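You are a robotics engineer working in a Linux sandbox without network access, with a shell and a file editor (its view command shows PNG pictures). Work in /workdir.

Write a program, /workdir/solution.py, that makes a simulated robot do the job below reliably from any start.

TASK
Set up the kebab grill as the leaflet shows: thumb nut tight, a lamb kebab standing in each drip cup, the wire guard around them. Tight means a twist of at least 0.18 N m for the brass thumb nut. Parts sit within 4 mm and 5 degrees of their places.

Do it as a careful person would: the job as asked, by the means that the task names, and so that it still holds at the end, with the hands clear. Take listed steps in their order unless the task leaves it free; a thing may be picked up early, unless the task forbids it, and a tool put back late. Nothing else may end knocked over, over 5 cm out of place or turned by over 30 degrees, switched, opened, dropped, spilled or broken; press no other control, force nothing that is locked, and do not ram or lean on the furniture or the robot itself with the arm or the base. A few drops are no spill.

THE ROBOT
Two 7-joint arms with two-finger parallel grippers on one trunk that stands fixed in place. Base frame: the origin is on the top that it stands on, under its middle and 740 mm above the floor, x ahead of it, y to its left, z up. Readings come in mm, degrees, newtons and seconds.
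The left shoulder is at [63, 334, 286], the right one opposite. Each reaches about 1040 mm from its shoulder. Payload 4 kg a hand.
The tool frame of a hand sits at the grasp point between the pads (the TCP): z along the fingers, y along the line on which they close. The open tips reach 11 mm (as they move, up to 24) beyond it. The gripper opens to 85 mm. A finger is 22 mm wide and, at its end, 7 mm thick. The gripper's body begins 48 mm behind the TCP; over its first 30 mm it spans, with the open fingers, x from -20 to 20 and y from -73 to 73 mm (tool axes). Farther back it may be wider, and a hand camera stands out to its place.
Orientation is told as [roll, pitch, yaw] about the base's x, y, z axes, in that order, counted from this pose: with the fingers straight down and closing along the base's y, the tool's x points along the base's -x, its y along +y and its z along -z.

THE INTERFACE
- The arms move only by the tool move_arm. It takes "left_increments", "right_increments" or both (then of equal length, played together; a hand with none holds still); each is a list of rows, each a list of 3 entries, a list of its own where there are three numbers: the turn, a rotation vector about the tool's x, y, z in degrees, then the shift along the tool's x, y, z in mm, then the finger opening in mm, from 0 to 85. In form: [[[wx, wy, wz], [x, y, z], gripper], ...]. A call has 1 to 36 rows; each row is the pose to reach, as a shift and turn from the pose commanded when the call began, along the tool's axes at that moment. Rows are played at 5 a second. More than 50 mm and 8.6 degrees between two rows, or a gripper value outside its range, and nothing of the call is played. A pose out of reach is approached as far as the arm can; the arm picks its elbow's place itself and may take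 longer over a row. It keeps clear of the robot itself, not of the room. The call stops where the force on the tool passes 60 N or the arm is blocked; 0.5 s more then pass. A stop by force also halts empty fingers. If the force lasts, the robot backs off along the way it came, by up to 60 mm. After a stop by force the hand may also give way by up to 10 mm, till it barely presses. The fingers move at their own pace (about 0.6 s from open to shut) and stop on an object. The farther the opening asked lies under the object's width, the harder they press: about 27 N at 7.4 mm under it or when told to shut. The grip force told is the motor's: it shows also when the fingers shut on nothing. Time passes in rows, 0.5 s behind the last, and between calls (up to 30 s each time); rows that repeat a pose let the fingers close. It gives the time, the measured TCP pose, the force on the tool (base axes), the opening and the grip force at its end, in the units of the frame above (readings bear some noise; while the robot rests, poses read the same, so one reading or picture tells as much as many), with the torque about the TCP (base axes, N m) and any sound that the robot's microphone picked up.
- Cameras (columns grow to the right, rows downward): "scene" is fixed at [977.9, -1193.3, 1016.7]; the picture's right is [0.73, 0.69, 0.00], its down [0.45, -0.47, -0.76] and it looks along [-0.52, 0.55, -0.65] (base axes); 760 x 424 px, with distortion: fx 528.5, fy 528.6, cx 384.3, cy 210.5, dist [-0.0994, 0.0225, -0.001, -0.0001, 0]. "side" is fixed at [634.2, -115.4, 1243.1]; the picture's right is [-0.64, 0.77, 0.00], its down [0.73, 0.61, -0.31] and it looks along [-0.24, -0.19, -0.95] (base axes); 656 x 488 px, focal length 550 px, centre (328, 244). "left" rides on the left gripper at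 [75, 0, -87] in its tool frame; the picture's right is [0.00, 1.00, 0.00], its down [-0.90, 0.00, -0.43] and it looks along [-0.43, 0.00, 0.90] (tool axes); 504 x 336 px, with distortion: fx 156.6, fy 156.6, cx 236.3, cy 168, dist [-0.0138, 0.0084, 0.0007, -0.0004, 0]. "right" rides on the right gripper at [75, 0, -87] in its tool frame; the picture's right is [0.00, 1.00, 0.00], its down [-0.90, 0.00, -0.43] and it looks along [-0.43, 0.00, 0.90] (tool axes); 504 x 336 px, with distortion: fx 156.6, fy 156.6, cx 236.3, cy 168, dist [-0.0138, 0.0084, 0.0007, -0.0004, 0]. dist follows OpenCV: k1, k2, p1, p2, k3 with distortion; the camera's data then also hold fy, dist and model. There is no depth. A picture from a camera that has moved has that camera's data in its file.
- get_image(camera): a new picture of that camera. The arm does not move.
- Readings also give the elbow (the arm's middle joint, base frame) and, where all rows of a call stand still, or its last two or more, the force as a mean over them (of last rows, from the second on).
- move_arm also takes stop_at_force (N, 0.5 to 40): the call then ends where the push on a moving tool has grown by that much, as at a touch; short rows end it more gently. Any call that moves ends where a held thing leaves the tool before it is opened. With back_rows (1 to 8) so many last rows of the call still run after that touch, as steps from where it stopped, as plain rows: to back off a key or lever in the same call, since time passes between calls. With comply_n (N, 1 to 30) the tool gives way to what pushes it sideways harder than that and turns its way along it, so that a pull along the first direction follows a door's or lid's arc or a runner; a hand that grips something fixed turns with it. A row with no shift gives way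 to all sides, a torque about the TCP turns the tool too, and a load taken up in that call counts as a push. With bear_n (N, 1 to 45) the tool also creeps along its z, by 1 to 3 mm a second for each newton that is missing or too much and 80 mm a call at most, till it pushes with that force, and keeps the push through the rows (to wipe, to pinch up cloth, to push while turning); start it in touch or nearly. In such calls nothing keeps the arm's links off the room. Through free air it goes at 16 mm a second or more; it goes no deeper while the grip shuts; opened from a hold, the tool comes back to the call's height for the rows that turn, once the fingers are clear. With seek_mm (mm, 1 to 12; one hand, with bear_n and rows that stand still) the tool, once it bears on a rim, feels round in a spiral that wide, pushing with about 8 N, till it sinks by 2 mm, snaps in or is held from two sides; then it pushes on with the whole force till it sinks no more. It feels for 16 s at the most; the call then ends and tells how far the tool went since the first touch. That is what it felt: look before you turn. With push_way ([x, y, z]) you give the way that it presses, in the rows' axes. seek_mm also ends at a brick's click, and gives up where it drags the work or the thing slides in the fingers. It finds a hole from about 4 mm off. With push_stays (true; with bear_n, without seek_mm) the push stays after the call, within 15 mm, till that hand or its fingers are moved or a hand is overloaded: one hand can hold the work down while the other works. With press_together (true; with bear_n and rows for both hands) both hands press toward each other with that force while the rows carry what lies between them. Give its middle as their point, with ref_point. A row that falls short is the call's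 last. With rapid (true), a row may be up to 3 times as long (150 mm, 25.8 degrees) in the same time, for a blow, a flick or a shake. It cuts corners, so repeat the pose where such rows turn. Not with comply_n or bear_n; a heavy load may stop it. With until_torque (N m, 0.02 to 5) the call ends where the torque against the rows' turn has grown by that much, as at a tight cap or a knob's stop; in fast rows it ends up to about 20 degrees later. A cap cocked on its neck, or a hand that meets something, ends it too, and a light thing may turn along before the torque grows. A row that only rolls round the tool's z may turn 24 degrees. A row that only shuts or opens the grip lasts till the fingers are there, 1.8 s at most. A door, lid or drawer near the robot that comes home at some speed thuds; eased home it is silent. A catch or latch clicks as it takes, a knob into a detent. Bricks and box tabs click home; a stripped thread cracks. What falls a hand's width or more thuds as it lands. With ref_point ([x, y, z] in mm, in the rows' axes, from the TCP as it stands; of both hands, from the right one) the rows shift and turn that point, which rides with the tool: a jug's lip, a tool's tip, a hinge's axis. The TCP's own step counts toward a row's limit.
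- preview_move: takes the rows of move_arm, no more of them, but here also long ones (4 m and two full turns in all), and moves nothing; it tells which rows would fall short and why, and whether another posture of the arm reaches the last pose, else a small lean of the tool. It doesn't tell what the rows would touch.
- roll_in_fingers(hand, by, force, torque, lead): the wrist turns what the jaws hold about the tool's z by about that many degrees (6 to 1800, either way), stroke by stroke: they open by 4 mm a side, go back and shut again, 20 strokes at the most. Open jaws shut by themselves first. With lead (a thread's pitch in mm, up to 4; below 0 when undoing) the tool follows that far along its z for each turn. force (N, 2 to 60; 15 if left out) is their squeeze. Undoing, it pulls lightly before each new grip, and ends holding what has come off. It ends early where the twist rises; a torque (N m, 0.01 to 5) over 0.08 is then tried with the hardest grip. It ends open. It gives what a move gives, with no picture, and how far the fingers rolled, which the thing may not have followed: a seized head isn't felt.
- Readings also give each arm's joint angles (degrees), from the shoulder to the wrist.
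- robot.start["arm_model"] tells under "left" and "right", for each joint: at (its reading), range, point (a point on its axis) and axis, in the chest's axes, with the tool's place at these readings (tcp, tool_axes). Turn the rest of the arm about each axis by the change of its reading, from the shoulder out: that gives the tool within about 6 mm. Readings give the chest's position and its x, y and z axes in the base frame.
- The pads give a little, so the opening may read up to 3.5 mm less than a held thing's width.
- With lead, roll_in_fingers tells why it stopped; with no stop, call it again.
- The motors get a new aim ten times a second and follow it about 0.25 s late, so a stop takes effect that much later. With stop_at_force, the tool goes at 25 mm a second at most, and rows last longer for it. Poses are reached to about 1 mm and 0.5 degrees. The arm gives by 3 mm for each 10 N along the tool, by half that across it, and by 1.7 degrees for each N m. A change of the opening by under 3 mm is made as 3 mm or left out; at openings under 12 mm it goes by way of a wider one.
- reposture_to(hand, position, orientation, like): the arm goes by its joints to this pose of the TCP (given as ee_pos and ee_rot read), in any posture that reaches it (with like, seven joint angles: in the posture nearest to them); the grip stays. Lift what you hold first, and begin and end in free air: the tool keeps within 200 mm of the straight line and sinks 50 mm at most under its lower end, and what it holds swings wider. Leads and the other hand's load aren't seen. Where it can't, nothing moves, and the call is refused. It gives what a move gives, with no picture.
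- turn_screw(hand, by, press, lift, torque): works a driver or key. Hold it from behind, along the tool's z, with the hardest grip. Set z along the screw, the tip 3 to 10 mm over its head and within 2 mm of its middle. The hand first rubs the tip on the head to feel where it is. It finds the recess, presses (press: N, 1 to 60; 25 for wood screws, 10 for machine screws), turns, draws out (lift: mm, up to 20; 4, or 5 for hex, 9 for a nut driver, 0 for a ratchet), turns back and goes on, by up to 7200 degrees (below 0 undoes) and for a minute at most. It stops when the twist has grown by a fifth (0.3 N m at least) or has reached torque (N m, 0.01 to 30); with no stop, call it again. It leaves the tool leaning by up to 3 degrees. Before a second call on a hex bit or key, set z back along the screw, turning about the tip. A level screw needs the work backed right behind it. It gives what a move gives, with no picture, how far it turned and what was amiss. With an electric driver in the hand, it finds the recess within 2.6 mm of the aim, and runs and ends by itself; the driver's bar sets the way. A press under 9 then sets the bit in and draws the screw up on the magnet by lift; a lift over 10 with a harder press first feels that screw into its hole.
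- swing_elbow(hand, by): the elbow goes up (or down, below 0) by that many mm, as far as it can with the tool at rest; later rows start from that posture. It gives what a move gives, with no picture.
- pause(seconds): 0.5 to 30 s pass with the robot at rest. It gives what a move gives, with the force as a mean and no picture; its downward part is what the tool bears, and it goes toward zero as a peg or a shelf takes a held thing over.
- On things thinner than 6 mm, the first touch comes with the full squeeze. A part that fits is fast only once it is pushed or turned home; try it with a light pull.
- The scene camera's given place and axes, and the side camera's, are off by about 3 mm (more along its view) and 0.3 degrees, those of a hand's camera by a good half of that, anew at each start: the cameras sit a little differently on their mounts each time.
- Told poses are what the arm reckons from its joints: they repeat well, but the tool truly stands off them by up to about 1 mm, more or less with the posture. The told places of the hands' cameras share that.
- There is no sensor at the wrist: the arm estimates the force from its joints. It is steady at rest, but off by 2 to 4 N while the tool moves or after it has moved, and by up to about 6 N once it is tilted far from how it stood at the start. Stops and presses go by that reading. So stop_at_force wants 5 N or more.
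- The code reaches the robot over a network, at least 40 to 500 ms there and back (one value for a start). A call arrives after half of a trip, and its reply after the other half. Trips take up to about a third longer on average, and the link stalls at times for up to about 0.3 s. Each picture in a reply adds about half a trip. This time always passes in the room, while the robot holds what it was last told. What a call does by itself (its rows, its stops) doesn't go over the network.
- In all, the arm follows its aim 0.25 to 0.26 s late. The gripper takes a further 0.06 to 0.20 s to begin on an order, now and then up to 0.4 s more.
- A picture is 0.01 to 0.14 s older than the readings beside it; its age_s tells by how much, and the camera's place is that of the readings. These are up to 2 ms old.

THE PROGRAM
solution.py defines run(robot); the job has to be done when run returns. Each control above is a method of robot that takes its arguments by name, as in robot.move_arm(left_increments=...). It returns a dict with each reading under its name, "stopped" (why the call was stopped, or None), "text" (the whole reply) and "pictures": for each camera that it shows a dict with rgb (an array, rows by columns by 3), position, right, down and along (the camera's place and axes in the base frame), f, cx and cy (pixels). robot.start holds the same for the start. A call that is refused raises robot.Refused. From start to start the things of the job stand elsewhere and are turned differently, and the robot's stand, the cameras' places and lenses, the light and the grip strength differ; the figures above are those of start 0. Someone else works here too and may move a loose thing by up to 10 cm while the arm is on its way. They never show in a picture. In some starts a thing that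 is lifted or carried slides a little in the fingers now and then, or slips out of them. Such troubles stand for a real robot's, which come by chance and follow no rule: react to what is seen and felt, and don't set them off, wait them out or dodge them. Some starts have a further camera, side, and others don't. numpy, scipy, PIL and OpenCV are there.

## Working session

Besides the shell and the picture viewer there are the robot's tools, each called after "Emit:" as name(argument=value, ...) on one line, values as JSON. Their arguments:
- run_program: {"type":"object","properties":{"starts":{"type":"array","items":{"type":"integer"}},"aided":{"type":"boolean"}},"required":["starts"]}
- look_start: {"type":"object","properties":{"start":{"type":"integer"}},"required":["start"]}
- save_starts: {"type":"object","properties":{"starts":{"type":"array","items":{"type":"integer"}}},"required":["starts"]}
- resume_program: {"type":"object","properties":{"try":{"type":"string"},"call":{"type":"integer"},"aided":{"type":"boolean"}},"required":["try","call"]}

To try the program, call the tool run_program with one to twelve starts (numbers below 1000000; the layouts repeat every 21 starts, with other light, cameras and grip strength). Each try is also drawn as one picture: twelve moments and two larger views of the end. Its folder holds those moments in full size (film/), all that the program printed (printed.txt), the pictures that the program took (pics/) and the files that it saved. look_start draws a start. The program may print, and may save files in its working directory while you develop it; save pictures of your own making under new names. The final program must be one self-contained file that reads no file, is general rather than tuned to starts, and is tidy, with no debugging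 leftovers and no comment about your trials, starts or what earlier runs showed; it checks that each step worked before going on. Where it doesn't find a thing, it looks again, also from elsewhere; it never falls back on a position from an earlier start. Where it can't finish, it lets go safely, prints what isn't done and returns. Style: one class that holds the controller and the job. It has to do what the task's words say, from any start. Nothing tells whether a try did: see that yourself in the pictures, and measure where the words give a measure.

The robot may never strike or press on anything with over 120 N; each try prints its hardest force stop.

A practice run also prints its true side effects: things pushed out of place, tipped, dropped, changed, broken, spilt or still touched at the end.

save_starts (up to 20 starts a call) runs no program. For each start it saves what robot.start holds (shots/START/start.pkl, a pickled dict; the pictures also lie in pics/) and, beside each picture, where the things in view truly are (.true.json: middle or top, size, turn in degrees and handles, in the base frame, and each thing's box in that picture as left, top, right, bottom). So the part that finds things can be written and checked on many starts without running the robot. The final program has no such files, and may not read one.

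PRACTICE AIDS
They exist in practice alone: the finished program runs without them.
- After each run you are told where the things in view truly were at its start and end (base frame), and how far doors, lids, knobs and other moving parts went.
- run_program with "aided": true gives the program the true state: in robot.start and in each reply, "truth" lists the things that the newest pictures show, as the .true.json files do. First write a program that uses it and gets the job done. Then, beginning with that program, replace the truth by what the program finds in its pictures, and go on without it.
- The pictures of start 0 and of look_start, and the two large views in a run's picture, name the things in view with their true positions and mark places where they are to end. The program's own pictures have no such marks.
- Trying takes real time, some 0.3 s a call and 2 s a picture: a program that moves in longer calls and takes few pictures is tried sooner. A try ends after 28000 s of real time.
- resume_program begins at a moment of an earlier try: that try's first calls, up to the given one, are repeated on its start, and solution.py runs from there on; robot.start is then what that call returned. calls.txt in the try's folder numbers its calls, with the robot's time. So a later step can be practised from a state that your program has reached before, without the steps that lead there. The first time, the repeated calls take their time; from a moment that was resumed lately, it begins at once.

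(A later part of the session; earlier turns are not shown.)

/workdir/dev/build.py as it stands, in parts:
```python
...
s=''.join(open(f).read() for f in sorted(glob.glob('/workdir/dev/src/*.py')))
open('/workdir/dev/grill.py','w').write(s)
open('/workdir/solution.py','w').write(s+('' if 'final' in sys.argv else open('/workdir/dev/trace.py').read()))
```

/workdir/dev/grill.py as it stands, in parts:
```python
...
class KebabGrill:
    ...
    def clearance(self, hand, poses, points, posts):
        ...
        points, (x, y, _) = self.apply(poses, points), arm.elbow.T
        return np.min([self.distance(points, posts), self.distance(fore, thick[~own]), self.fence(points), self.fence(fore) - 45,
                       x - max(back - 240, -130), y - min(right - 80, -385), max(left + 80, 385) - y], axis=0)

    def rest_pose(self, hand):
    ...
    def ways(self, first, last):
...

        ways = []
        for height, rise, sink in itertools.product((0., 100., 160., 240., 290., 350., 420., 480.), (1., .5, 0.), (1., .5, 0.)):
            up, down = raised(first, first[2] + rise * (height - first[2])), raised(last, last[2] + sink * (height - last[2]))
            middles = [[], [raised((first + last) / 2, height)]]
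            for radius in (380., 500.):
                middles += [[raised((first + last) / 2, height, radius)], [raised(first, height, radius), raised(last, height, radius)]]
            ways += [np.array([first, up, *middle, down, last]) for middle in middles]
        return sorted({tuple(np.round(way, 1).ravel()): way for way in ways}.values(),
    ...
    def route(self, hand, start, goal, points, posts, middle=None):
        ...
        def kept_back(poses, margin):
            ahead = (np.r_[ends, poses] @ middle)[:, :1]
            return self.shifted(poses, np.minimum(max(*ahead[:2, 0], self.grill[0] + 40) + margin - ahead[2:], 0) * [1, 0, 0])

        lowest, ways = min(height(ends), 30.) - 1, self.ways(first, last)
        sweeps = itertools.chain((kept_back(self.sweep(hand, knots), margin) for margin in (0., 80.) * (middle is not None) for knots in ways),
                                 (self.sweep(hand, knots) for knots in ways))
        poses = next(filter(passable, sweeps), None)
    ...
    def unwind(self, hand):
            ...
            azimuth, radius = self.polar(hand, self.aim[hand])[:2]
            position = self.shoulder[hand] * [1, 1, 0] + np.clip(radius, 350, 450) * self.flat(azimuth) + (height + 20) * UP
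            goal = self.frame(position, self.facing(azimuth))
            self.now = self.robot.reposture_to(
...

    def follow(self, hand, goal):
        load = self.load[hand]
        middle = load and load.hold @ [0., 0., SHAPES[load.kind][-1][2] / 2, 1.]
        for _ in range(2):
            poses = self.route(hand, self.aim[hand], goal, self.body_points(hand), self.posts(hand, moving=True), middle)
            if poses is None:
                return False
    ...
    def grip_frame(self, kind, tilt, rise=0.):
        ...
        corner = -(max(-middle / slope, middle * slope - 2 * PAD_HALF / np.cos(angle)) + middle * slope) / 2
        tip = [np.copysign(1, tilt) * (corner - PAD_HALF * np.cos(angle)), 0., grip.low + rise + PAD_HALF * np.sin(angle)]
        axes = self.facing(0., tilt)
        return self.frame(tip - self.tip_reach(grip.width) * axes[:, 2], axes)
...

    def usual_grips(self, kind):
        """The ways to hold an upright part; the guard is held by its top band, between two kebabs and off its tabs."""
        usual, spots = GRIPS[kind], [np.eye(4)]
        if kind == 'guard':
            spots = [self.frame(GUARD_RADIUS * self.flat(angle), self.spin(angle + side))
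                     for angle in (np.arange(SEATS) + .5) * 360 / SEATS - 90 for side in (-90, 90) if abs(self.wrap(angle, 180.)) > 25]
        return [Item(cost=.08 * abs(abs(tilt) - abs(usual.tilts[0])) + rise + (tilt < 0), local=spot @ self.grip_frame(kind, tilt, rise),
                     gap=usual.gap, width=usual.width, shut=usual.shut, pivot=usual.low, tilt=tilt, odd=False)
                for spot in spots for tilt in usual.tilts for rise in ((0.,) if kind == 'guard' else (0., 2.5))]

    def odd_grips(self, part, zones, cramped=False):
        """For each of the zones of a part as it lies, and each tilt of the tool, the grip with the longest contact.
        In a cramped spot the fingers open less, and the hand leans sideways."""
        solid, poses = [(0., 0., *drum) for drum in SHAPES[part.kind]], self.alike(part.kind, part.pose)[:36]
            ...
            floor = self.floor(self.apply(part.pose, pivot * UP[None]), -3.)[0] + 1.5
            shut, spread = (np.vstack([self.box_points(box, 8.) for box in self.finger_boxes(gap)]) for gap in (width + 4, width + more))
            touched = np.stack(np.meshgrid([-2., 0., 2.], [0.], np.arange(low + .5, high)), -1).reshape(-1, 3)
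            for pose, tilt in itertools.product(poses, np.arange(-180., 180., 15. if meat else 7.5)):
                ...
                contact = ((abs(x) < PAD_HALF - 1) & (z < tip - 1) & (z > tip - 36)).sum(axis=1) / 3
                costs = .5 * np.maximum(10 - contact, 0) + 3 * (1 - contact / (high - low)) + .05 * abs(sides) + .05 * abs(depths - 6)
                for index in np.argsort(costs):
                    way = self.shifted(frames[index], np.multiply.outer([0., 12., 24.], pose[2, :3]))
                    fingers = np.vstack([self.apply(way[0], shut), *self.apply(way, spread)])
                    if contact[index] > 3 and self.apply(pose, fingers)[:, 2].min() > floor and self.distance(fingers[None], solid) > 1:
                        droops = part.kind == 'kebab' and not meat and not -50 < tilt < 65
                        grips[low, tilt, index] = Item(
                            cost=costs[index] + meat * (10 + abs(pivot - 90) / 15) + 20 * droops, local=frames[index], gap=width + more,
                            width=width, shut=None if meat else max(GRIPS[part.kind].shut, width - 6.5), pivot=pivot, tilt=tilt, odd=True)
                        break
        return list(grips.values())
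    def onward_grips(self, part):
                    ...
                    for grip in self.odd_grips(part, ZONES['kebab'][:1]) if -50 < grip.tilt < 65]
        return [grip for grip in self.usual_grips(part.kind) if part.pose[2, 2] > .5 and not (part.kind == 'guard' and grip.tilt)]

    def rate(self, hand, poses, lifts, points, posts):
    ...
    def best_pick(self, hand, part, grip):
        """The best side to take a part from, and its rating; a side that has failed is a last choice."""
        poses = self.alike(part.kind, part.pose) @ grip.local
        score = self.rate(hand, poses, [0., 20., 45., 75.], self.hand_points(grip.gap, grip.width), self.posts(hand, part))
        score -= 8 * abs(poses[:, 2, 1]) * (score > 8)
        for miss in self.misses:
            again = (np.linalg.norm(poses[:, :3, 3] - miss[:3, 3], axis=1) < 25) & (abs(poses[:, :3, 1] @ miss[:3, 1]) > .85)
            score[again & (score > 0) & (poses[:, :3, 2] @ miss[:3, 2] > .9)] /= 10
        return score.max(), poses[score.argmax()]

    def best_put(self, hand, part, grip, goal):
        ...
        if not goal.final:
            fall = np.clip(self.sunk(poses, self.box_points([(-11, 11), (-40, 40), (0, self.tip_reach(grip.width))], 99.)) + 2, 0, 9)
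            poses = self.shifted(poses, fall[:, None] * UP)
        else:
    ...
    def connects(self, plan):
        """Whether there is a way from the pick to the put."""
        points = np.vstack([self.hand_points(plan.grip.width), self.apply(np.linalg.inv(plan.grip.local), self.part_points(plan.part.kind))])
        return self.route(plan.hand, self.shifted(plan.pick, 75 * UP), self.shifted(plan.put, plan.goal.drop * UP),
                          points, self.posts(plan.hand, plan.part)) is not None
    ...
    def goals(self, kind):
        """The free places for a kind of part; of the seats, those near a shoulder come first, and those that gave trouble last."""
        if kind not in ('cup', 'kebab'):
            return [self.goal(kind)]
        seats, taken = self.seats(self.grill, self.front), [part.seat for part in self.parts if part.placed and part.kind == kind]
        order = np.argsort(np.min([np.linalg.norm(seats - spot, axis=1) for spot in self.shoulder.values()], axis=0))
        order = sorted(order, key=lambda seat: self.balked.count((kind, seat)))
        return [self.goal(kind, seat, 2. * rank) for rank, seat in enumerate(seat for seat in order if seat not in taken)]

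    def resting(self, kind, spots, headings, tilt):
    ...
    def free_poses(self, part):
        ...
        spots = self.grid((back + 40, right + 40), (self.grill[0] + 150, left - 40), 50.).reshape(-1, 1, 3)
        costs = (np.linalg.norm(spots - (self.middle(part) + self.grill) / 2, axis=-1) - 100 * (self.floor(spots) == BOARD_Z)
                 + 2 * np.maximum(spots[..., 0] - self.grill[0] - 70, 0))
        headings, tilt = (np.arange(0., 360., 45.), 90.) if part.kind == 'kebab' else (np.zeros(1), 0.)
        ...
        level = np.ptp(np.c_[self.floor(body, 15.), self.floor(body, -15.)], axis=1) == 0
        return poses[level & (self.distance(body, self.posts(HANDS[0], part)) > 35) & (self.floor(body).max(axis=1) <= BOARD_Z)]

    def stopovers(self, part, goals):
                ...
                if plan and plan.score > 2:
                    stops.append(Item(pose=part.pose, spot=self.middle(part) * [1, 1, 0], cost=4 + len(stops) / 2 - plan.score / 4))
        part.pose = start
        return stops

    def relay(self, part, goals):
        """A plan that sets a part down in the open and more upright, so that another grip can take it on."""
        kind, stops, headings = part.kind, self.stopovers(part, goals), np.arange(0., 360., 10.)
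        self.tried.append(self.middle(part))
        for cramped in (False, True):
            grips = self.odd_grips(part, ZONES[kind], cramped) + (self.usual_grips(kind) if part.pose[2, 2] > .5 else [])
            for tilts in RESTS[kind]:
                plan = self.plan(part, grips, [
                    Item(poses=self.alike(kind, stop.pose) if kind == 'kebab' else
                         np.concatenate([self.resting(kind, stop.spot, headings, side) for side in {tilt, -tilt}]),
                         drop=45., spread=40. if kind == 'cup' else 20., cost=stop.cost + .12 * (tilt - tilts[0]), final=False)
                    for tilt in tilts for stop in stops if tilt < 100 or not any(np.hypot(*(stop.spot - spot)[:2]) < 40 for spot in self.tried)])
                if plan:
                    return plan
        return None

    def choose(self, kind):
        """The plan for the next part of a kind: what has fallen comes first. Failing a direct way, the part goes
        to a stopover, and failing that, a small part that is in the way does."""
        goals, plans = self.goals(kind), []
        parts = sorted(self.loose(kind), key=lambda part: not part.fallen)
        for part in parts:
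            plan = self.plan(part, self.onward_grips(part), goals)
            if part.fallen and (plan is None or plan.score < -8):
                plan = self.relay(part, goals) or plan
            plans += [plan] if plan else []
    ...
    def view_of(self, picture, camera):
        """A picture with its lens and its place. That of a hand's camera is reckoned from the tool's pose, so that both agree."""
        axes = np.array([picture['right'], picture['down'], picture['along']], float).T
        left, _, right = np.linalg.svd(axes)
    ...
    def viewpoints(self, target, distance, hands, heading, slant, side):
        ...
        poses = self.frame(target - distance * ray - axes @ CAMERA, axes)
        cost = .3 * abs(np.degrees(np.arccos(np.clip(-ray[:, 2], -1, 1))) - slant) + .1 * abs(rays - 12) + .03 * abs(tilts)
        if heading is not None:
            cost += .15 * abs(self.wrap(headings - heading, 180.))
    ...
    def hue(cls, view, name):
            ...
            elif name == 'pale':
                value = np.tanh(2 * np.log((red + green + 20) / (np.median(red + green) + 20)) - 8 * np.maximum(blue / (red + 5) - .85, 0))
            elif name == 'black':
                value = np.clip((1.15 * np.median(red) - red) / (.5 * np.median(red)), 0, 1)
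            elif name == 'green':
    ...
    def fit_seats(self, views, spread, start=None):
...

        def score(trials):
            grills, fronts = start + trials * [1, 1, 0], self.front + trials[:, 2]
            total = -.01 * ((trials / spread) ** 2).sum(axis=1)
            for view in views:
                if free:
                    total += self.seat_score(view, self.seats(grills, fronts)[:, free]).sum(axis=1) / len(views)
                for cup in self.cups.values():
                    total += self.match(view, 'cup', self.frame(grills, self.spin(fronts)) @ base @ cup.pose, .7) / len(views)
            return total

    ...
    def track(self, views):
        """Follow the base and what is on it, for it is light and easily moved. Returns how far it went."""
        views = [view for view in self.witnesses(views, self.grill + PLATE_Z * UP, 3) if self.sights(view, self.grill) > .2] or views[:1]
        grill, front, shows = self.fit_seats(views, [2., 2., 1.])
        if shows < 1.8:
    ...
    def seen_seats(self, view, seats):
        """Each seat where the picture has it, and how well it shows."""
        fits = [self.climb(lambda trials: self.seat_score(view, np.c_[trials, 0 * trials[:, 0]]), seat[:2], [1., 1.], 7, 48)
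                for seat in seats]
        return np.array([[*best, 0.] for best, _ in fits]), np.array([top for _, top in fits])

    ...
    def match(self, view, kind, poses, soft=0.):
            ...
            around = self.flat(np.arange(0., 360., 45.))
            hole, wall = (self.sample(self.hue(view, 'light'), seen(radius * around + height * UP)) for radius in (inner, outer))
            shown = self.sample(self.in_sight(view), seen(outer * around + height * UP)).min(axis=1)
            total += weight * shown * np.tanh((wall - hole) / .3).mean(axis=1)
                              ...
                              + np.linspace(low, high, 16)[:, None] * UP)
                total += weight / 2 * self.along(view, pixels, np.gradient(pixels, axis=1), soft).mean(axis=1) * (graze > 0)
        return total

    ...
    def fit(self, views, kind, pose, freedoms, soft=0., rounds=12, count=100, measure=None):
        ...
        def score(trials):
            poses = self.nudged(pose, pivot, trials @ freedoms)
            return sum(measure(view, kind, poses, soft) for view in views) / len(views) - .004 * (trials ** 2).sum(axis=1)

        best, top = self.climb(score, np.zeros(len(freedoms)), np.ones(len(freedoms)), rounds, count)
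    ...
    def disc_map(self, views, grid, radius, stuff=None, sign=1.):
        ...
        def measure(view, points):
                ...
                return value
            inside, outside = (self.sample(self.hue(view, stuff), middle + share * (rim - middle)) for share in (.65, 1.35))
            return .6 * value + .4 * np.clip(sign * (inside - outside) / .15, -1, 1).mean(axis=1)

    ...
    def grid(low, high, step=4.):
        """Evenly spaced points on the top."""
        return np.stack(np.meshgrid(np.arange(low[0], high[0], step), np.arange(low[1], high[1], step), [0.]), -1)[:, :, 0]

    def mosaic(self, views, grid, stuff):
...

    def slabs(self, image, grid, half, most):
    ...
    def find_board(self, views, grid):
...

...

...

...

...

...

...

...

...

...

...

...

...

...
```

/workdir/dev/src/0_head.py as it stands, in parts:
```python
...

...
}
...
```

```bash
cd /workdir && cp dev/grill.py tmp/before.py && cd tmp && cat > tidy1.py <<'E'
from ed import *
f='0_head.py'
sub(f,'''# The cubes and slices of a kebab from the tip up: middle, half sizes, tilts and twist, and how red and how yellow each is.
PIECES = np.array([(-.7, -.7, 48.2, 11., 10.1, 11., 2.1, -2.8, .3, 1., 0.), (-.2, .2, 62.5, 11.9, 11., 2.8, -3.2, -1.5, 38.9, -.7, .5),
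                   (.5, .3, 74.6, 10.5, 9.7, 10., -2.7, .3, 72.7, 1., 0.), (-.1, -.2, 88.7, 10.7, 11.6, 2.3, 4.3, -1., 22.4, 0., 0.),
                   (.3, .5, 103.5, 9.5, 10.4, 10.5, -2., 1., 57.9, 1., 0.), (-.1, -.1, 116.9, 11.5, 10.5, 2.4, 5.1, -2.9, 6.7, .1, 1.),
                   (-.1, .8, 130.7, 10.2, 9.3, 9.7, -2.8, -1.4, 42.2, 1., 0.)])
''','''# The cubes and slices of a kebab from the tip up: middle, half sizes, tilts and twist, and how red
# and how yellow each is.
PIECES = np.array([
    (-.7, -.7, 48.2, 11., 10.1, 11., 2.1, -2.8, .3, 1., 0.),
    (-.2, .2, 62.5, 11.9, 11., 2.8, -3.2, -1.5, 38.9, -.7, .5),
    (.5, .3, 74.6, 10.5, 9.7, 10., -2.7, .3, 72.7, 1., 0.),
    (-.1, -.2, 88.7, 10.7, 11.6, 2.3, 4.3, -1., 22.4, 0., 0.),
    (.3, .5, 103.5, 9.5, 10.4, 10.5, -2., 1., 57.9, 1., 0.),
    (-.1, -.1, 116.9, 11.5, 10.5, 2.4, 5.1, -2.9, 6.7, .1, 1.),
    (-.1, .8, 130.7, 10.2, 9.3, 9.7, -2.8, -1.4, 42.2, 1., 0.),
])
''')
sub(f,'''(97.5, 12., .25)], hole=None,
                  sides=None),''','''(97.5, 12., .25)],
                  hole=None, sides=None),''')
f='1_motion.py'
sub(f,'''        return np.min([self.distance(points, posts), self.distance(fore, thick[~own]), self.fence(points), self.fence(fore) - 45,
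''','''        return np.min([self.distance(points, posts), self.distance(fore, thick[~own]),
                       self.fence(points), self.fence(fore) - 45,
''')
sub(f,'''        ways = []
        for height, rise, sink in itertools.product((0., 100., 160., 240., 290., 350., 420., 480.), (1., .5, 0.), (1., .5, 0.)):
            up, down = raised(first, first[2] + rise * (height - first[2])), raised(last, last[2] + sink * (height - last[2]))
''','''        ways, heights, shares = [], (0., 100., 160., 240., 290., 350., 420., 480.), (1., .5, 0.)
        for height, rise, sink in itertools.product(heights, shares, shares):
            up = raised(first, first[2] + rise * (height - first[2]))
            down = raised(last, last[2] + sink * (height - last[2]))
''')
sub(f,'''height, radius)], [raised(first, height, radius)''','''height, radius)],
                            [raised(first, height, radius)''')
sub(f,'''            return self.shifted(poses, np.minimum(max(*ahead[:2, 0], self.grill[0] + 40) + margin - ahead[2:], 0) * [1, 0, 0])
''','''            limit = max(*ahead[:2, 0], self.grill[0] + 40) + margin
            return self.shifted(poses, np.minimum(limit - ahead[2:], 0) * [1, 0, 0])
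''')
sub(f,'''        sweeps = itertools.chain((kept_back(self.sweep(hand, knots), margin) for margin in (0., 80.) * (middle is not None) for knots in ways),
''','''        margins = () if middle is None else (0., 80.)
        sweeps = itertools.chain((kept_back(self.sweep(hand, knots), margin) for margin in margins for knots in ways),
''')
sub(f,'''            position = self.shoulder[hand] * [1, 1, 0] + np.clip(radius, 350, 450) * self.flat(azimuth) + (height + 20) * UP
''','''            column = self.shoulder[hand] * [1, 1, 0]
            position = column + np.clip(radius, 350, 450) * self.flat(azimuth) + (height + 20) * UP
''')
sub(f,'''            poses = self.route(hand, self.aim[hand], goal, self.body_points(hand), self.posts(hand, moving=True), middle)
''','''            posts = self.posts(hand, moving=True)
            poses = self.route(hand, self.aim[hand], goal, self.body_points(hand), posts, middle)
''')
sub(f,'''    def follow(self, hand, goal):
''','''    def follow(self, hand, goal):
        """Plan a way to `goal` and go along it. False if there is none."""
''')
f='2_plan.py'
sub(f,'''np.cos(angle)), 0., grip.low + rise''','''np.cos(angle)), 0.,
               grip.low + rise''')
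put(f,'usual_grips','''
    def usual_grips(self, kind):
        """The ways to hold an upright part; the guard is held by its top band, between two kebabs and off its tabs."""
        usual, spots, rises = GRIPS[kind], [np.eye(4)], (0., 2.5)
        if kind == 'guard':
            gaps, rises = (np.arange(SEATS) + .5) * 360 / SEATS - 90, (0.,)
            spots = [self.frame(GUARD_RADIUS * self.flat(angle), self.spin(angle + side))
                     for angle in gaps for side in (-90, 90) if abs(self.wrap(angle, 180.)) > 25]
        return [Item(cost=.08 * abs(abs(tilt) - abs(usual.tilts[0])) + rise + (tilt < 0),
                     local=spot @ self.grip_frame(kind, tilt, rise),
                     gap=usual.gap, width=usual.width, shut=usual.shut, pivot=usual.low, tilt=tilt)
                for spot in spots for tilt in usual.tilts for rise in rises]
''')
sub(f,'''            shut, spread = (np.vstack([self.box_points(box, 8.) for box in self.finger_boxes(gap)]) for gap in (width + 4, width + more))
''','''            asked = None if meat else max(GRIPS[part.kind].shut, width - 6.5)
            shut, spread = (np.vstack([self.box_points(box, 8.) for box in self.finger_boxes(gap)])
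                            for gap in (width + 4, width + more))
''')
sub(f,'''                costs = .5 * np.maximum(10 - contact, 0) + 3 * (1 - contact / (high - low)) + .05 * abs(sides) + .05 * abs(depths - 6)
''','''                costs = (.5 * np.maximum(10 - contact, 0) + 3 * (1 - contact / (high - low))
                         + .05 * abs(sides) + .05 * abs(depths - 6))
''')
sub(f,'''                    if contact[index] > 3 and self.apply(pose, fingers)[:, 2].min() > floor and self.distance(fingers[None], solid) > 1:
''','''                    if (contact[index] > 3 and self.apply(pose, fingers)[:, 2].min() > floor
                            and self.distance(fingers[None], solid) > 1):
''')
sub(f,'''20 * droops, local=frames[index], gap=width + more,
                            width=width, shut=None if meat else max(GRIPS[part.kind].shut, width - 6.5), pivot=pivot, tilt=tilt, odd=True)
''','''20 * droops, local=frames[index],
                            gap=width + more, width=width, shut=asked, pivot=pivot, tilt=tilt)
''')
sub(f,'''self.usual_grips(part.kind) if part.pose[2, 2] > .5 and not''','''self.usual_grips(part.kind)
                if part.pose[2, 2] > .5 and not''')
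sub(f,'''        poses = self.alike(part.kind, part.pose) @ grip.local
        score = self.rate(hand, poses, [0., 20., 45., 75.], self.hand_points(grip.gap, grip.width), self.posts(hand, part))
''','''        poses, points = self.alike(part.kind, part.pose) @ grip.local, self.hand_points(grip.gap, grip.width)
        score = self.rate(hand, poses, [0., 20., 45., 75.], points, self.posts(hand, part))
''')
sub(f,'''            again = (np.linalg.norm(poses[:, :3, 3] - miss[:3, 3], axis=1) < 25) & (abs(poses[:, :3, 1] @ miss[:3, 1]) > .85)
            score[again & (score > 0) & (poses[:, :3, 2] @ miss[:3, 2] > .9)] /= 10
''','''            near = np.linalg.norm(poses[:, :3, 3] - miss[:3, 3], axis=1) < 25
            turned_alike = (abs(poses[:, :3, 1] @ miss[:3, 1]) > .85) & (poses[:, :3, 2] @ miss[:3, 2] > .9)
            score[near & turned_alike & (score > 0)] /= 10
''')
sub(f,'''            fall = np.clip(self.sunk(poses, self.box_points([(-11, 11), (-40, 40), (0, self.tip_reach(grip.width))], 99.)) + 2, 0, 9)
''','''            tips = self.box_points([(-11, 11), (-40, 40), (0, self.tip_reach(grip.width))], 99.)
            fall = np.clip(self.sunk(poses, tips) + 2, 0, 9)
''')
sub(f,'''        points = np.vstack([self.hand_points(plan.grip.width), self.apply(np.linalg.inv(plan.grip.local), self.part_points(plan.part.kind))])
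''','''        load = self.apply(np.linalg.inv(plan.grip.local), self.part_points(plan.part.kind))
        points = np.vstack([self.hand_points(plan.grip.width), load])
''')
sub(f,'''come first, and those that gave trouble last."""''','''come first,
        and those that gave trouble last."""''')
sub(f,'''        seats, taken = self.seats(self.grill, self.front), [part.seat for part in self.parts if part.placed and part.kind == kind]
''','''        seats = self.seats(self.grill, self.front)
        taken = [part.seat for part in self.parts if part.placed and part.kind == kind]
''')
sub(f,'''        return [self.goal(kind, seat, 2. * rank) for rank, seat in enumerate(seat for seat in order if seat not in taken)]
''','''        free = [seat for seat in order if seat not in taken]
        return [self.goal(kind, seat, 2. * rank) for rank, seat in enumerate(free)]
''')
sub(f,'''/ 2, axis=-1) - 100 * (self.floor(spots) == BOARD_Z)
                 + 2 *''','''/ 2, axis=-1)
                 - 100 * (self.floor(spots) == BOARD_Z) + 2 *''')
sub(f,'''        return poses[level & (self.distance(body, self.posts(HANDS[0], part)) > 35) & (self.floor(body).max(axis=1) <= BOARD_Z)]
''','''        clear = self.distance(body, self.posts(HANDS[0], part)) > 35
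        return poses[level & clear & (self.floor(body).max(axis=1) <= BOARD_Z)]
''')
sub(f,'''[1, 1, 0], cost=4 + len(stops)''','''[1, 1, 0],
                                      cost=4 + len(stops)''')
put(f,'relay','''
    def relay(self, part, goals):
        """A plan that sets a part down in the open and more upright, so that another grip can take it on.
        It isn't left upside down where it has lain before."""
        kind, stops, headings = part.kind, self.stopovers(part, goals), np.arange(0., 360., 10.)
        self.tried.append(self.middle(part))
        fresh = [stop for stop in stops if all(np.hypot(*(stop.spot - spot)[:2]) >= 40 for spot in self.tried)]

        def leaning(stop, tilt):
            if kind == 'kebab':
                return self.alike(kind, stop.pose)
            return np.concatenate([self.resting(kind, stop.spot, headings, side) for side in {tilt, -tilt}])

        for cramped in (False, True):
            grips = self.odd_grips(part, ZONES[kind], cramped)
            grips += self.usual_grips(kind) if part.pose[2, 2] > .5 else []
            for tilts in RESTS[kind]:
                plan = self.plan(part, grips, [
                    Item(poses=leaning(stop, tilt), drop=45., spread=40. if kind == 'cup' else 20.,
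                         cost=stop.cost + .12 * (tilt - tilts[0]), final=False)
                    for tilt in tilts for stop in (stops if tilt < 100 else fresh)])
                if plan:
                    return plan
        return None
''')
f='3_vision.py'
sub(f,'''from the tool's pose, so that both agree."""''','''from the tool's pose,
        so that both agree."""''')
sub(f,'''        cost = .3 * abs(np.degrees(np.arccos(np.clip(-ray[:, 2], -1, 1))) - slant) + .1 * abs(rays - 12) + .03 * abs(tilts)
''','''        slants = np.degrees(np.arccos(np.clip(-ray[:, 2], -1, 1)))
        cost = .3 * abs(slants - slant) + .1 * abs(rays - 12) + .03 * abs(tilts)
''')
f='4_find.py'
sub(f,'''                value = np.tanh(2 * np.log((red + green + 20) / (np.median(red + green) + 20)) - 8 * np.maximum(blue / (red + 5) - .85, 0))
''','''                value = np.tanh(2 * np.log((red + green + 20) / (np.median(red + green) + 20))
                                - 8 * np.maximum(blue / (red + 5) - .85, 0))
''')
sub(f,'''                    total += self.match(view, 'cup', self.frame(grills, self.spin(fronts)) @ base @ cup.pose, .7) / len(views)
''','''                    cups = self.frame(grills, self.spin(fronts)) @ base @ cup.pose
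                    total += self.match(view, 'cup', cups, .7) / len(views)
''')
sub(f,'''UP, 3) if self.sights(view, self.grill) > .2]''','''UP, 3)
                 if self.sights(view, self.grill) > .2]''')
sub(f,'''        fits = [self.climb(lambda trials: self.seat_score(view, np.c_[trials, 0 * trials[:, 0]]), seat[:2], [1., 1.], 7, 48)
                for seat in seats]
''','''        def score(trials):
            return self.seat_score(view, np.c_[trials, 0 * trials[:, 0]])

        fits = [self.climb(score, seat[:2], [1., 1.], 7, 48) for seat in seats]
''')
f='5_parts.py'
sub(f,'''seen(radius * around + height * UP)) for radius in (inner, outer))''','''seen(radius * around + height * UP))
                          for radius in (inner, outer))''')
sub(f,'''                total += weight / 2 * self.along(view, pixels, np.gradient(pixels, axis=1), soft).mean(axis=1) * (graze > 0)
''','''                values = self.along(view, pixels, np.gradient(pixels, axis=1), soft)
                total += weight / 2 * values.mean(axis=1) * (graze > 0)
''')
sub(f,'''            return sum(measure(view, kind, poses, soft) for view in views) / len(views) - .004 * (trials ** 2).sum(axis=1)
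''','''            shows = sum(measure(view, kind, poses, soft) for view in views) / len(views)
            return shows - .004 * (trials ** 2).sum(axis=1)
''')
sub(f,'''(rim - middle)) for share in (.65, 1.35))''','''(rim - middle))
                               for share in (.65, 1.35))''')
sub(f,'''        return np.stack(np.meshgrid(np.arange(low[0], high[0], step), np.arange(low[1], high[1], step), [0.]), -1)[:, :, 0]
''','''        x, y = np.arange(low[0], high[0], step), np.arange(low[1], high[1], step)
        return np.stack(np.meshgrid(x, y, [0.]), -1)[:, :, 0]
''')
sub(f,'''        return self.mapped(views, grid, lambda view, points: self.sample(self.hue(view, stuff), self.project(view, points)))
''','''        """How much the pictures show of the named stuff on a grid of points."""
        return self.mapped(views, grid,
                           lambda view, points: self.sample(self.hue(view, stuff), self.project(view, points)))
''')
sub(f,'''count=240) for guess in guesses for turn''','''count=240)
                for guess in guesses for turn''')
sub(f,'''        slopes = points + UP
        shades = [self.sample(self.hue(view, 'light'), self.project(view, self.apply(pose, points + 14 * UP))) for view in views]
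''','''        slopes, face = points + UP, self.apply(pose, points + 14 * UP)
        shades = [self.sample(self.hue(view, 'light'), self.project(view, face)) for view in views]
''')
sub(f,'''                if all(np.hypot(*(point - place)[:2]) > 20 for place in known) and np.hypot(*(point - self.grill)[:2]) > 115:
''','''                new = all(np.hypot(*(point - place)[:2]) > 20 for place in known)
                if new and np.hypot(*(point - self.grill)[:2]) > 115:
''')
sub(f,'''        scores = self.mapped(views, grid + 165 * UP, lambda view, points: self.kebab_score(view, self.frame(points - 165 * UP)))
        fits = [self.fit_handle(views, self.frame(point)) for point in self.peaks(scores, grid + BOARD_Z * UP, .15, SEATS + 2)
''','''        scores = self.mapped(views, grid + 165 * UP,
                             lambda view, points: self.kebab_score(view, self.frame(points - 165 * UP)))
        fits = [self.fit_handle(views, self.frame(point))
                for point in self.peaks(scores, grid + BOARD_Z * UP, .15, SEATS + 2)
''')
sub(f,'''            return -(misfit ** 2).sum(axis=1) - (0. if known is None else np.linalg.norm(holes - known, axis=-1).sum(axis=1) / 4)

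        best, _ = max((self.climb(score, feet.mean(axis=0) + yaw * UP, [30., 30., 20.], count=320) for yaw in range(0, 360, 60)),
                      key=lambda fit: fit[1])
''','''            moved = 0. if known is None else np.linalg.norm(holes - known, axis=-1).sum(axis=1)
            return -(misfit ** 2).sum(axis=1) - moved / 4

        best, _ = max((self.climb(score, feet.mean(axis=0) + yaw * UP, [30., 30., 20.], count=320)
                       for yaw in range(0, 360, 60)), key=lambda fit: fit[1])
''')
f='5_zfallen.py'
sub(f,'''            steps += 2 * [np.cross(UP, rim) * 2 * np.pi / rim.shape[1]] + 2 * [0 * (eye + heights) + (high - low) / 3 * UP]
''','''            steps += 2 * [np.cross(UP, rim) * 2 * np.pi / rim.shape[1]]
            steps += 2 * [0 * (eye + heights) + (high - low) / 3 * UP]
''')
sub(f,'''            enter, leave = np.sort([(z - points[..., 2]) / (rays[..., 2] + 1e-9) for z in (low + .3, high - .3)], axis=0)
''','''            crossings = [(z - points[..., 2]) / (rays[..., 2] + 1e-9) for z in (low + .3, high - .3)]
            enter, leave = np.sort(crossings, axis=0)
''')
sub(f,'''        face = (eye[..., 2:] > height / 2) * height * UP
        hole, wall = (self.sample(self.hue(view, 'light'), self.lens(view, self.apply(local, radius * self.flat(np.arange(0., 360., 45.)) + face)))
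''','''        face, around = (eye[..., 2:] > height / 2) * height * UP, self.flat(np.arange(0., 360., 45.))
        hole, wall = (self.sample(self.hue(view, 'light'), self.lens(view, self.apply(local, radius * around + face)))
''')
sub(f,'''        slices = (seen('green', [59., 62.], [-6., 0., 6.], 12.) + np.clip(2 * seen('brass', [117., 120.], [-6., 0., 6.], 12.) - .4, 0, 1)).mean(axis=1) / 2
''','''        slices = (seen('green', [59., 62.], [-6., 0., 6.], 12.)
                  + np.clip(2 * seen('brass', [117., 120.], [-6., 0., 6.], 12.) - .4, 0, 1)).mean(axis=1) / 2
''')
sub(f,'''        shows = .35 * meat + .2 * gain * slices + .1 * handle + .15 * steel + .3 * self.match(view, kind, poses, soft) * np.clip(3 * meat, 0, 1)
        return shows * np.minimum(.6 + 4 * slices, 1) - .015 * np.clip(sunk - .7, 0, 6) - .008 * np.clip(aloft - 20, 0, 40)
''','''        shows = (.35 * meat + .2 * gain * slices + .1 * handle + .15 * steel
                 + .3 * self.match(view, kind, poses, soft) * np.clip(3 * meat, 0, 1))
        return (shows * np.minimum(.6 + 4 * slices, 1)
                - .015 * np.clip(sunk - .7, 0, 6) - .008 * np.clip(aloft - 20, 0, 40))
''')
sub(f,'''        offsets = chance.normal(0., scatter, (count, 30, 3)) + (kind == 'kebab') * chance.uniform(-45., 45., (count, 30, 1)) * axes
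''','''        offsets = chance.normal(0., scatter, (count, 30, 3))
        offsets += (kind == 'kebab') * chance.uniform(-45., 45., (count, 30, 1)) * axes
''')
sub(f,'''        fits = [self.refit(views, kind, guess, *((5., 7.) if kind == 'kebab' else (3., 14.)), measure) for guess in guesses]
''','''        shift, lean = (5., 7.) if kind == 'kebab' else (3., 14.)
        fits = [self.refit(views, kind, guess, shift, lean, measure) for guess in guesses]
''')
sub(f,'''        return np.mean([self.sample(self.hue(view, 'brass'), self.project(view, points)) > np.median(self.hue(view, 'brass')) + .15
                        for view in views])
''','''        return np.mean([self.sample(self.hue(view, 'brass'), self.project(view, points))
                        > np.median(self.hue(view, 'brass')) + .15 for view in views])
''')
sub(f,'''            blobs = cv2.morphologyEx(self.blur(image, radius / 12), cv2.MORPH_TOPHAT, np.ones((int(radius * .7) | 1,) * 2))
''','''            blobs = cv2.morphologyEx(self.blur(image, radius / 12), cv2.MORPH_TOPHAT,
                                     np.ones((int(radius * .7) | 1,) * 2))
''')
f='6_scene.py'
sub(f,'''                self.grill, self.front, shows = self.fit_seats(above, [15., 15., 15.], self.spot_grill(above, self.grill, 160.)[0])
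''','''                rough = self.spot_grill(above, self.grill, 160.)[0]
                self.grill, self.front, shows = self.fit_seats(above, [15., 15., 15.], rough)
''')
sub(f,'''        self.note(tall + self.find_small(views, grid, [part.pose[:3, 3] for part in tall]) + self.find_tube(views, grid))
''','''        small = self.find_small(views, grid, [part.pose[:3, 3] for part in tall])
        self.note(tall + small + self.find_tube(views, grid))
''')
sub(f,'''            seen = [view for view in self.witnesses(views, self.middle(part)) if self.sights(view, self.middle(part)) > .3]
''','''            middle = self.middle(part)
            seen = [view for view in self.witnesses(views, middle) if self.sights(view, middle) > .3]
''')
sub(f,'''and other.seat == part.seat for other in self.parts)''','''and other.seat == part.seat
                                        for other in self.parts)''')
sub(f,'''            return self.fit_handle(views, self.shifted(self.frame(part.pose[:3, 3]), 180 * (part.pose[:3, 2] - UP)))[1] > .5
''','''            upright = self.shifted(self.frame(part.pose[:3, 3]), 180 * (part.pose[:3, 2] - UP))
            return self.fit_handle(views, upright)[1] > .5
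''')
sub(f,'''spot, 3) for spot in spots
                       if self.witnesses''','''spot, 3)
                       for spot in spots if self.witnesses''')
sub(f,'''            for rough in sorted(guesses, key=lambda part: np.linalg.norm(self.middle(part) - centre) / 1500 - part.score)[:4]:
''','''            guesses.sort(key=lambda part: np.linalg.norm(self.middle(part) - centre) / 1500 - part.score)
            for rough in guesses[:4]:
''')
sub(f,'''        return (SEATS if kind in ('cup', 'kebab') else 1) - sum(part.placed and part.kind == kind for part in self.parts)
''','''        placed = sum(part.placed and part.kind == kind for part in self.parts)
        return (SEATS if kind in ('cup', 'kebab') else 1) - placed
''')
sub(f,'''        return sorted((part for part in self.parts if part.kind == kind and not part.placed), key=lambda part: -part.score)
''','''        parts = [part for part in self.parts if part.kind == kind and not part.placed]
        return sorted(parts, key=lambda part: -part.score)
''')
sub(f,'''        parts = sorted((part for part in self.parts if not part.placed), key=lambda part: np.linalg.norm(self.middle(part) - point))
        return [part for part in parts if np.linalg.norm(self.middle(part) - point) < 70]
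''','''        def away(part):
            return np.linalg.norm(self.middle(part) - point)

        return sorted((part for part in self.parts if not part.placed and away(part) < 70), key=away)
''')
sub(f,'''            shows = all(self.shows([view], kind, part.pose) > (.3 if view.pose[:3, 2] @ part.pose[:3, 2] < -.85 else .15) for view in views)
''','''            needed = [.3 if view.pose[:3, 2] @ part.pose[:3, 2] < -.85 else .15 for view in views]
            shows = all(self.shows([view], kind, part.pose) > least for view, least in zip(views, needed))
''')
sub(f,'''        flats = [self.fit(views, part.kind, self.shifted(pose, (floor - pose[2, 3]) * UP), np.eye(6)[:2] * 2, 0., 8, 48)[0]
                 for floor in floors]
''','''        guesses = [self.shifted(pose, (floor - pose[2, 3]) * UP) for floor in floors]
        flats = [self.fit(views, part.kind, guess, np.eye(6)[:2] * 2, 0., 8, 48)[0] for guess in guesses]
''')
f='7_job.py'
sub(f,'''        views = self.look(self.top(part), 220. if large else 170., (hand,), self.bearing(plan.pick[:3, 0]), 20. * (kind == 'kebab'))
''','''        views = self.look(self.top(part), 220. if large else 170., (hand,),
                          heading=self.bearing(plan.pick[:3, 0]), slant=20. * (kind == 'kebab'))
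''')
sub(f,'''        hole, rim = (self.sample(self.hue(view, 'light'), self.project(view, spots[:, None] + RACK_Z * UP + radius * around))
''','''        tops = spots[:, None] + RACK_Z * UP
        hole, rim = (self.sample(self.hue(view, 'light'), self.project(view, tops + radius * around))
''')
sub(f,'''        shifts = [np.r_[2.5 * across, none], np.r_[.5 * side, none]]
        (shifted, score), (turned, better) = (
            self.fit([view], part.kind, self.fit([view], part.kind, pose, freedoms, 1., 8)[0], np.array(freedoms) / 2, 0., 8)
            for freedoms in (shifts, shifts + [np.r_[none, 5 * side]]))
''','''        shifts = [np.r_[2.5 * across, none], np.r_[.5 * side, none]]

        def fitted(freedoms):
            rough, _ = self.fit([view], part.kind, pose, freedoms, 1., 8)
            return self.fit([view], part.kind, rough, np.array(freedoms) / 2, 0., 8)

        (shifted, score), (turned, better) = fitted(shifts), fitted(shifts + [np.r_[none, 5 * side]])
''')
sub(f,'''        corners, bevels = np.array(list(itertools.product((-1, 1), repeat=3))), np.r_[np.eye(3), (1 - np.eye(3)) / 2 ** .5]
''','''        corners = np.array(list(itertools.product((-1, 1), repeat=3)))
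        bevels = np.r_[np.eye(3), (1 - np.eye(3)) / 2 ** .5]
''')
sub(f,'''with the picture's between two blurs."""''','''with the picture's
        between two blurs."""''')
sub(f,'''        trials = np.array(list(itertools.product([0.], (-20, -13, -7, 0, 6), [0.], np.arange(-20., 21., 2.5), [0.], (0, 22, 45, 67))))
        best, _ = max((self.climb(rough, trial, [2., 3., .3, 1.5, .2, 15.], 6, 48) for trial in trials[np.argsort(-rough(trials))[:3]]),
                      key=lambda fit: fit[1])
        best, _ = max((self.climb(fine, best + spin * np.eye(6)[5], [1.2, 1.5, .5, .7, .4, 5.], 8, 80) for spin in range(0, 360, 90)),
                      key=lambda fit: fit[1])
''','''        slides, swings, spins = (-20, -13, -7, 0, 6), np.arange(-20., 21., 2.5), (0, 22, 45, 67)
        trials = np.array(list(itertools.product([0.], slides, [0.], swings, [0.], spins)))
        best, _ = max((self.climb(rough, trial, [2., 3., .3, 1.5, .2, 15.], 6, 48)
                       for trial in trials[np.argsort(-rough(trials))[:3]]), key=lambda fit: fit[1])
        best, _ = max((self.climb(fine, best + spin * np.eye(6)[5], [1.2, 1.5, .5, .7, .4, 5.], 8, 80)
                       for spin in range(0, 360, 90)), key=lambda fit: fit[1])
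''')
sub(f,'''        stopped = self.move(hand, self.shifted(self.aim[hand], (height - self.height(hand, goal)) * UP), step, stop_at_force=7)
''','''        down = self.shifted(self.aim[hand], (height - self.height(hand, goal)) * UP)
        stopped = self.move(hand, down, step, stop_at_force=7)
''')
sub(f,'''            self.move(hand, self.shifted(self.aim[hand], (goal.drop - height if part.kind == 'guard' else 18) * UP), 10.)
''','''            back = goal.drop - height if part.kind == 'guard' else 18
            self.move(hand, self.shifted(self.aim[hand], back * UP), 10.)
''')
sub(f,'''                if np.linalg.norm((self.pose(hand) @ kebab.hold)[:2, 3] - hole) < 6 and abs(self.height(hand, goal)) < 8:
''','''                tip = (self.pose(hand) @ kebab.hold)[:2, 3]
                if np.linalg.norm(tip - hole) < 6 and abs(self.height(hand, goal)) < 8:
''')
sub(f,'''"""Bring the held part to its place on the grill, with the tool at about `pose`, let go and see that it's there."""''','''"""Bring the held part to its place, with the tool at about `pose`, let go and see that it's there."""''')
sub(f,'''                views += self.look(top, 200., (self.busy,), slant=30., side=self.bearing(views[0].pose[:3, 3] - top) + 90)
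''','''                across = self.bearing(views[0].pose[:3, 3] - top) + 90
                views += self.look(top, 200., (self.busy,), slant=30., side=across)
''')
sub(f,'''            return lambda trials: np.mean([measure(leaning(trials)) for measure in measures], axis=0) - .05 * (trials[:, :2] ** 2).sum(1)
''','''            return lambda trials: (np.mean([measure(leaning(trials)) for measure in measures], axis=0)
                                   - .05 * (trials[:, :2] ** 2).sum(axis=1))
''')
sub(f,'''            self.doubt = next((part for part in self.beside(origin) if part.fallen and abs(part.pose[2, 2]) < .98), None)
''','''            leaning = [part for part in self.beside(origin) if part.fallen and abs(part.pose[2, 2]) < .98]
            self.doubt = leaning[0] if leaning else None
''')
sub(f,'''where it came from. A kebab is first tried at another seat."""''','''where it came from.
        A kebab is first tried at another seat."""''')
sub(f,'''                raise RuntimeError(troubles[-1] if troubles and self.loose(left[0]) else f'the {left[0]} is not to be had')
''','''                found = troubles and self.loose(left[0])
                raise RuntimeError(troubles[-1] if found else f'the {left[0]} is not to be had')
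''')
sub(f,'''            print('Not done:', ', '.join(f'{self.wanted(kind)} {kind}' for kind in PLACES if self.wanted(kind)), f'({error})')
''','''            left = ', '.join(f'{self.wanted(kind)} {kind}' for kind in PLACES if self.wanted(kind))
            print(f'Not done: {left} ({error})')
''')
sub('/workdir/dev/trace.py',"'ODD w%.0f' % r.grip.width if r.grip.odd else ''","'ODD w%.0f' % r.grip.width if r.grip.gap != GRIPS[r.part.kind].gap or r.grip.pivot != GRIPS[r.part.kind].low else ''")
E
python tidy1.py && cd .. && python dev/build.py final && awk 'length>120{print FILENAME":"FNR":"$0}' dev/src/*.py; python -c "import solution"; grep -n "\.odd\b\|odd=" dev/src/*.py tmp/*.py | head; grep -n -B3 -A3 "^$" dev/grill.py | grep -n "# ------" | head -20; wc dev/grill.py
```

```text
tmp/before.py:564:                     gap=usual.gap, width=usual.width, shut=usual.shut, pivot=usual.low, tilt=tilt, odd=False)
tmp/before.py:595:                            width=width, shut=None if meat else max(GRIPS[part.kind].shut, width - 6.5), pivot=pivot, tilt=tilt, odd=True)
tmp/e.py:4:                            shut=None if meat else max(GRIPS[part.kind].shut, width - 6.5), pivot=pivot, tilt=tilt, odd=True)
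tmp/e.py:8:                            width=width, shut=None if meat else max(GRIPS[part.kind].shut, width - 6.5), pivot=pivot, tilt=tilt, odd=True)
tmp/e3.py:10:                     gap=usual.gap, width=usual.width, shut=usual.shut, pivot=usual.low, tilt=tilt, odd=False)
tmp/e4.py:30:sub('7_job.py',"if part.grip.odd and part.grip.tilt > 10 else None","if part.grip.shut else None")
tmp/g6.py:6:    return f"{p.hand} {p.score:.1f} w{p.grip.width:.0f} {'odd' if p.grip.odd else 'std'} c{p.grip.cost:.1f} lean {lean(p.pick):.0f}>{lean(p.put):.0f} "+(f'seat {p.goal.seat}' if p.goal.final else f'RELAY {end[:3,3]} tilt {tilt(end):.0f}')
tmp/k1.py:7:        if not part.grip.odd: continue
tmp/k2.py:6:        if 'insert' in f and part.grip.odd:
tmp/k6.py:20:        print(n,'odd' if part.grip.odd else '   ','hole' if getattr(part,'hole',None) is not None else 'NONE',out,res)
54:118-    # ---------------------------------------------------------------- frames
119:184-    # ---------------------------------------------------------------- the arms
365:506-    # ---------------------------------------------------------------- planning grips
542:793-    # ---------------------------------------------------------------- pictures
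618:910-    # ---------------------------------------------------------------- finding the grill
693:1028-    # ---------------------------------------------------------------- finding the round parts
930:1321-    # ---------------------------------------------------------------- finding what has fallen
1007:1462-    # ---------------------------------------------------------------- knowing the scene
1159:1681-    # ---------------------------------------------------------------- taking a part
1202:1770-    # ---------------------------------------------------------------- placing a part
1391:2033-    # ---------------------------------------------------------------- the job
  2138  14723 122800 dev/grill.py
```

```bash
cd /workdir && cat tmp/r.py; python - <<'E'
import re
s=open('/workdir/dev/grill.py').read()
for m in re.finditer(r'\n\n\n+(.*)',s): print(s[:m.start()].count('\n'), repr(m.group(0)[:60]))
for m in re.finditer(r'[^\n]\n    # -----',s): print('noblank',s[:m.start()].count('\n'))
E
ls runs/040_start48 | head -120 | tr '\n' ' '
```

```text
import sys,pickle,glob,json,time,copy
sys.path.insert(0,'/workdir/dev')
from grill import *
import grill
np.set_printoptions(precision=1,suppress=True,linewidth=220)
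KIND={'ceramic ring':'ring','glass tube':'tube','tube cap':'cap','drip cup':'cup','lamb kebab':'kebab'}
def rundir(r): return glob.glob(f'/workdir/runs/{r}*')[0] if not r.startswith('/') else r
def path(r,n): return glob.glob(f'{rundir(r)}/{n:03d}_*.pkl')[0]
def load(f):
    """state and view as at that picture"""
    d=pickle.load(open(f,'rb')); A=KebabGrill.__new__(KebabGrill); A.__dict__.update(d['state']); A.now=d
    if isinstance(A.board,Item): A.board=A.frame(A.board.middle,A.spin(A.board.yaw))
    A.__dict__.setdefault("rack",None); A.__dict__.setdefault("unknown",[]); A.__dict__.setdefault("misses",[]); A.__dict__.setdefault("doubt",None); A.__dict__.setdefault("tried",[])
    for p in A.parts: vars(p).setdefault('fallen',False); vars(p).setdefault('seat',None)
    c,p=list(d['pictures'].items())[0]; v=A.view_of(p,c); v.truth=d.get('truth'); v.file=f
    return A,v
def L(r,n): return load(path(r,n))
def crop(A,v,c,half=32,sc=4):
    u=A.project(v,np.array(c,float))
    im=cv2.getRectSubPix(np.ascontiguousarray(v.rgb),(2*half+1,2*half+1),tuple(map(float,u)))
    return cv2.resize(im,None,fx=sc,fy=sc,interpolation=cv2.INTER_CUBIC).clip(0,255).astype(np.uint8)
def draw(A,v,kind,pose,half=32,sc=4,marks=True):
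    c=pose[:3,3]+pose[:3,2]*SHAPES[kind][-1][2]/2; im=crop(A,v,c,half,sc); u=A.project(v,c); m=MARKS[kind]
    for r,z in [(r,z) for r,z,w in m.rims]*marks:
        px=(A.project(v,A.apply(pose,r*A.flat(np.arange(0,360,20.))+z*UP))-u+half+.5)*sc-.5
        for p in px: cv2.circle(im,tuple(np.round(p).astype(int).tolist()),1,(0,255,0),-1)
    return im
def sheet(ims,cols,out='/workdir/tmp/a.png',labels=None):
    h=max(i.shape[0] for i in ims); w=max(i.shape[1] for i in ims); W=np.zeros((h*-(-len(ims)//cols),w*cols,3),np.uint8)
    for k,i in enumerate(ims):
        y,x=k//cols*h,k%cols*w; W[y:y+i.shape[0],x:x+i.shape[1]]=i
        if labels: cv2.putText(W,str(labels[k]),(x+3,y+14),0,.45,(255,255,0),1)
    cv2.imwrite(out,W[...,::-1])
def tilt(P): return np.degrees(np.arccos(np.clip(P[2,2],-1,1)))
101 '\n\n\nclass KebabGrill:'
2133 '\n\n\ndef run(robot):'
noblank 504
noblank 791
noblank 908
001_find_grill.pkl 002_check_camera.pkl 003_check_camera.pkl 004_check_camera.pkl 005_check_camera.pkl 006_check_camera.pkl 007_check_camera.pkl 008_check_camera.pkl 009_check_camera.pkl 010_survey.pkl 011_survey.pkl 012_survey.pkl 013_survey.pkl 014_survey.pkl 015_survey.pkl 016_survey.pkl 017_survey.pkl 018_survey.pkl 019_survey.pkl 020_survey.pkl 021_survey.pkl 022_look_round.pkl 023_look_round.pkl 024_look_round.pkl 025_look_round.pkl 026_survey.pkl 027_take_ring.pkl 028_take_ring.pkl 029_sight_ring.pkl 030_seated_ring.pkl 031_take_tube.pkl 032_take_tube.pkl 033_take_tube.pkl 034_take_tube.pkl 035_sight_tube.pkl 036_seated_tube.pkl 037_take_cap.pkl 038_take_cap.pkl 039_sight_cap.pkl 040_seated_cap.pkl 041_take_nut.pkl 042_take_nut.pkl 043_look_round.pkl 044_look_round.pkl 045_look_round.pkl 046_look_round.pkl 047_still_there.pkl 048_still_there.pkl 049_still_there.pkl 050_inspect.pkl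 051_inspect.pkl 052_inspect.pkl 053_take_nut.pkl 054_take_nut.pkl 055_sight_nut.pkl 056_take_cup.pkl 057_take_cup.pkl 058_sight_cup.pkl 059_seated_cup.pkl 060_take_cup.pkl 061_take_cup.pkl 062_sight_cup.pkl 063_seated_cup.pkl 064_take_cup.pkl 065_take_cup.pkl 066_sight_cup.pkl 067_seated_cup.pkl 068_take_cup.pkl 069_take_cup.pkl 070_sight_cup.pkl 071_seated_cup.pkl 072_take_cup.pkl 073_take_cup.pkl 074_sight_cup.pkl 075_seated_cup.pkl 076_take_cup.pkl 077_take_cup.pkl 078_sight_cup.pkl 079_seated_cup.pkl 080_take_cup.pkl 081_take_cup.pkl 082_sight_cup.pkl 083_seated_cup.pkl 084_take_kebab.pkl 085_take_kebab.pkl 086_lift_kebab.pkl 087_sight_kebab.pkl 088_spear_kebab.pkl 089_seated_kebab.pkl 090_seated_kebab.pkl 091_take_kebab.pkl 092_take_kebab.pkl 093_lift_kebab.pkl 094_look_round.pkl 095_look_round.pkl 096_look_round.pkl 097_look_round.pkl 098_still_there.pkl 099_seated.pkl 100_inspect.pkl 101_inspect.pkl 102_inspect.pkl 103_take_kebab.pkl 104_take_kebab.pkl 105_lift_kebab.pkl 106_look_round.pkl 107_look_round.pkl 108_look_round.pkl 109_look_round.pkl 110_seated.pkl 111_inspect.pkl 112_inspect.pkl 113_inspect.pkl 114_take_kebab.pkl 115_take_kebab.pkl 116_lift_kebab.pkl 117_sight_kebab.pkl 118_spear_kebab.pkl 119_seated_kebab.pkl 120_seated_kebab.pkl 
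```

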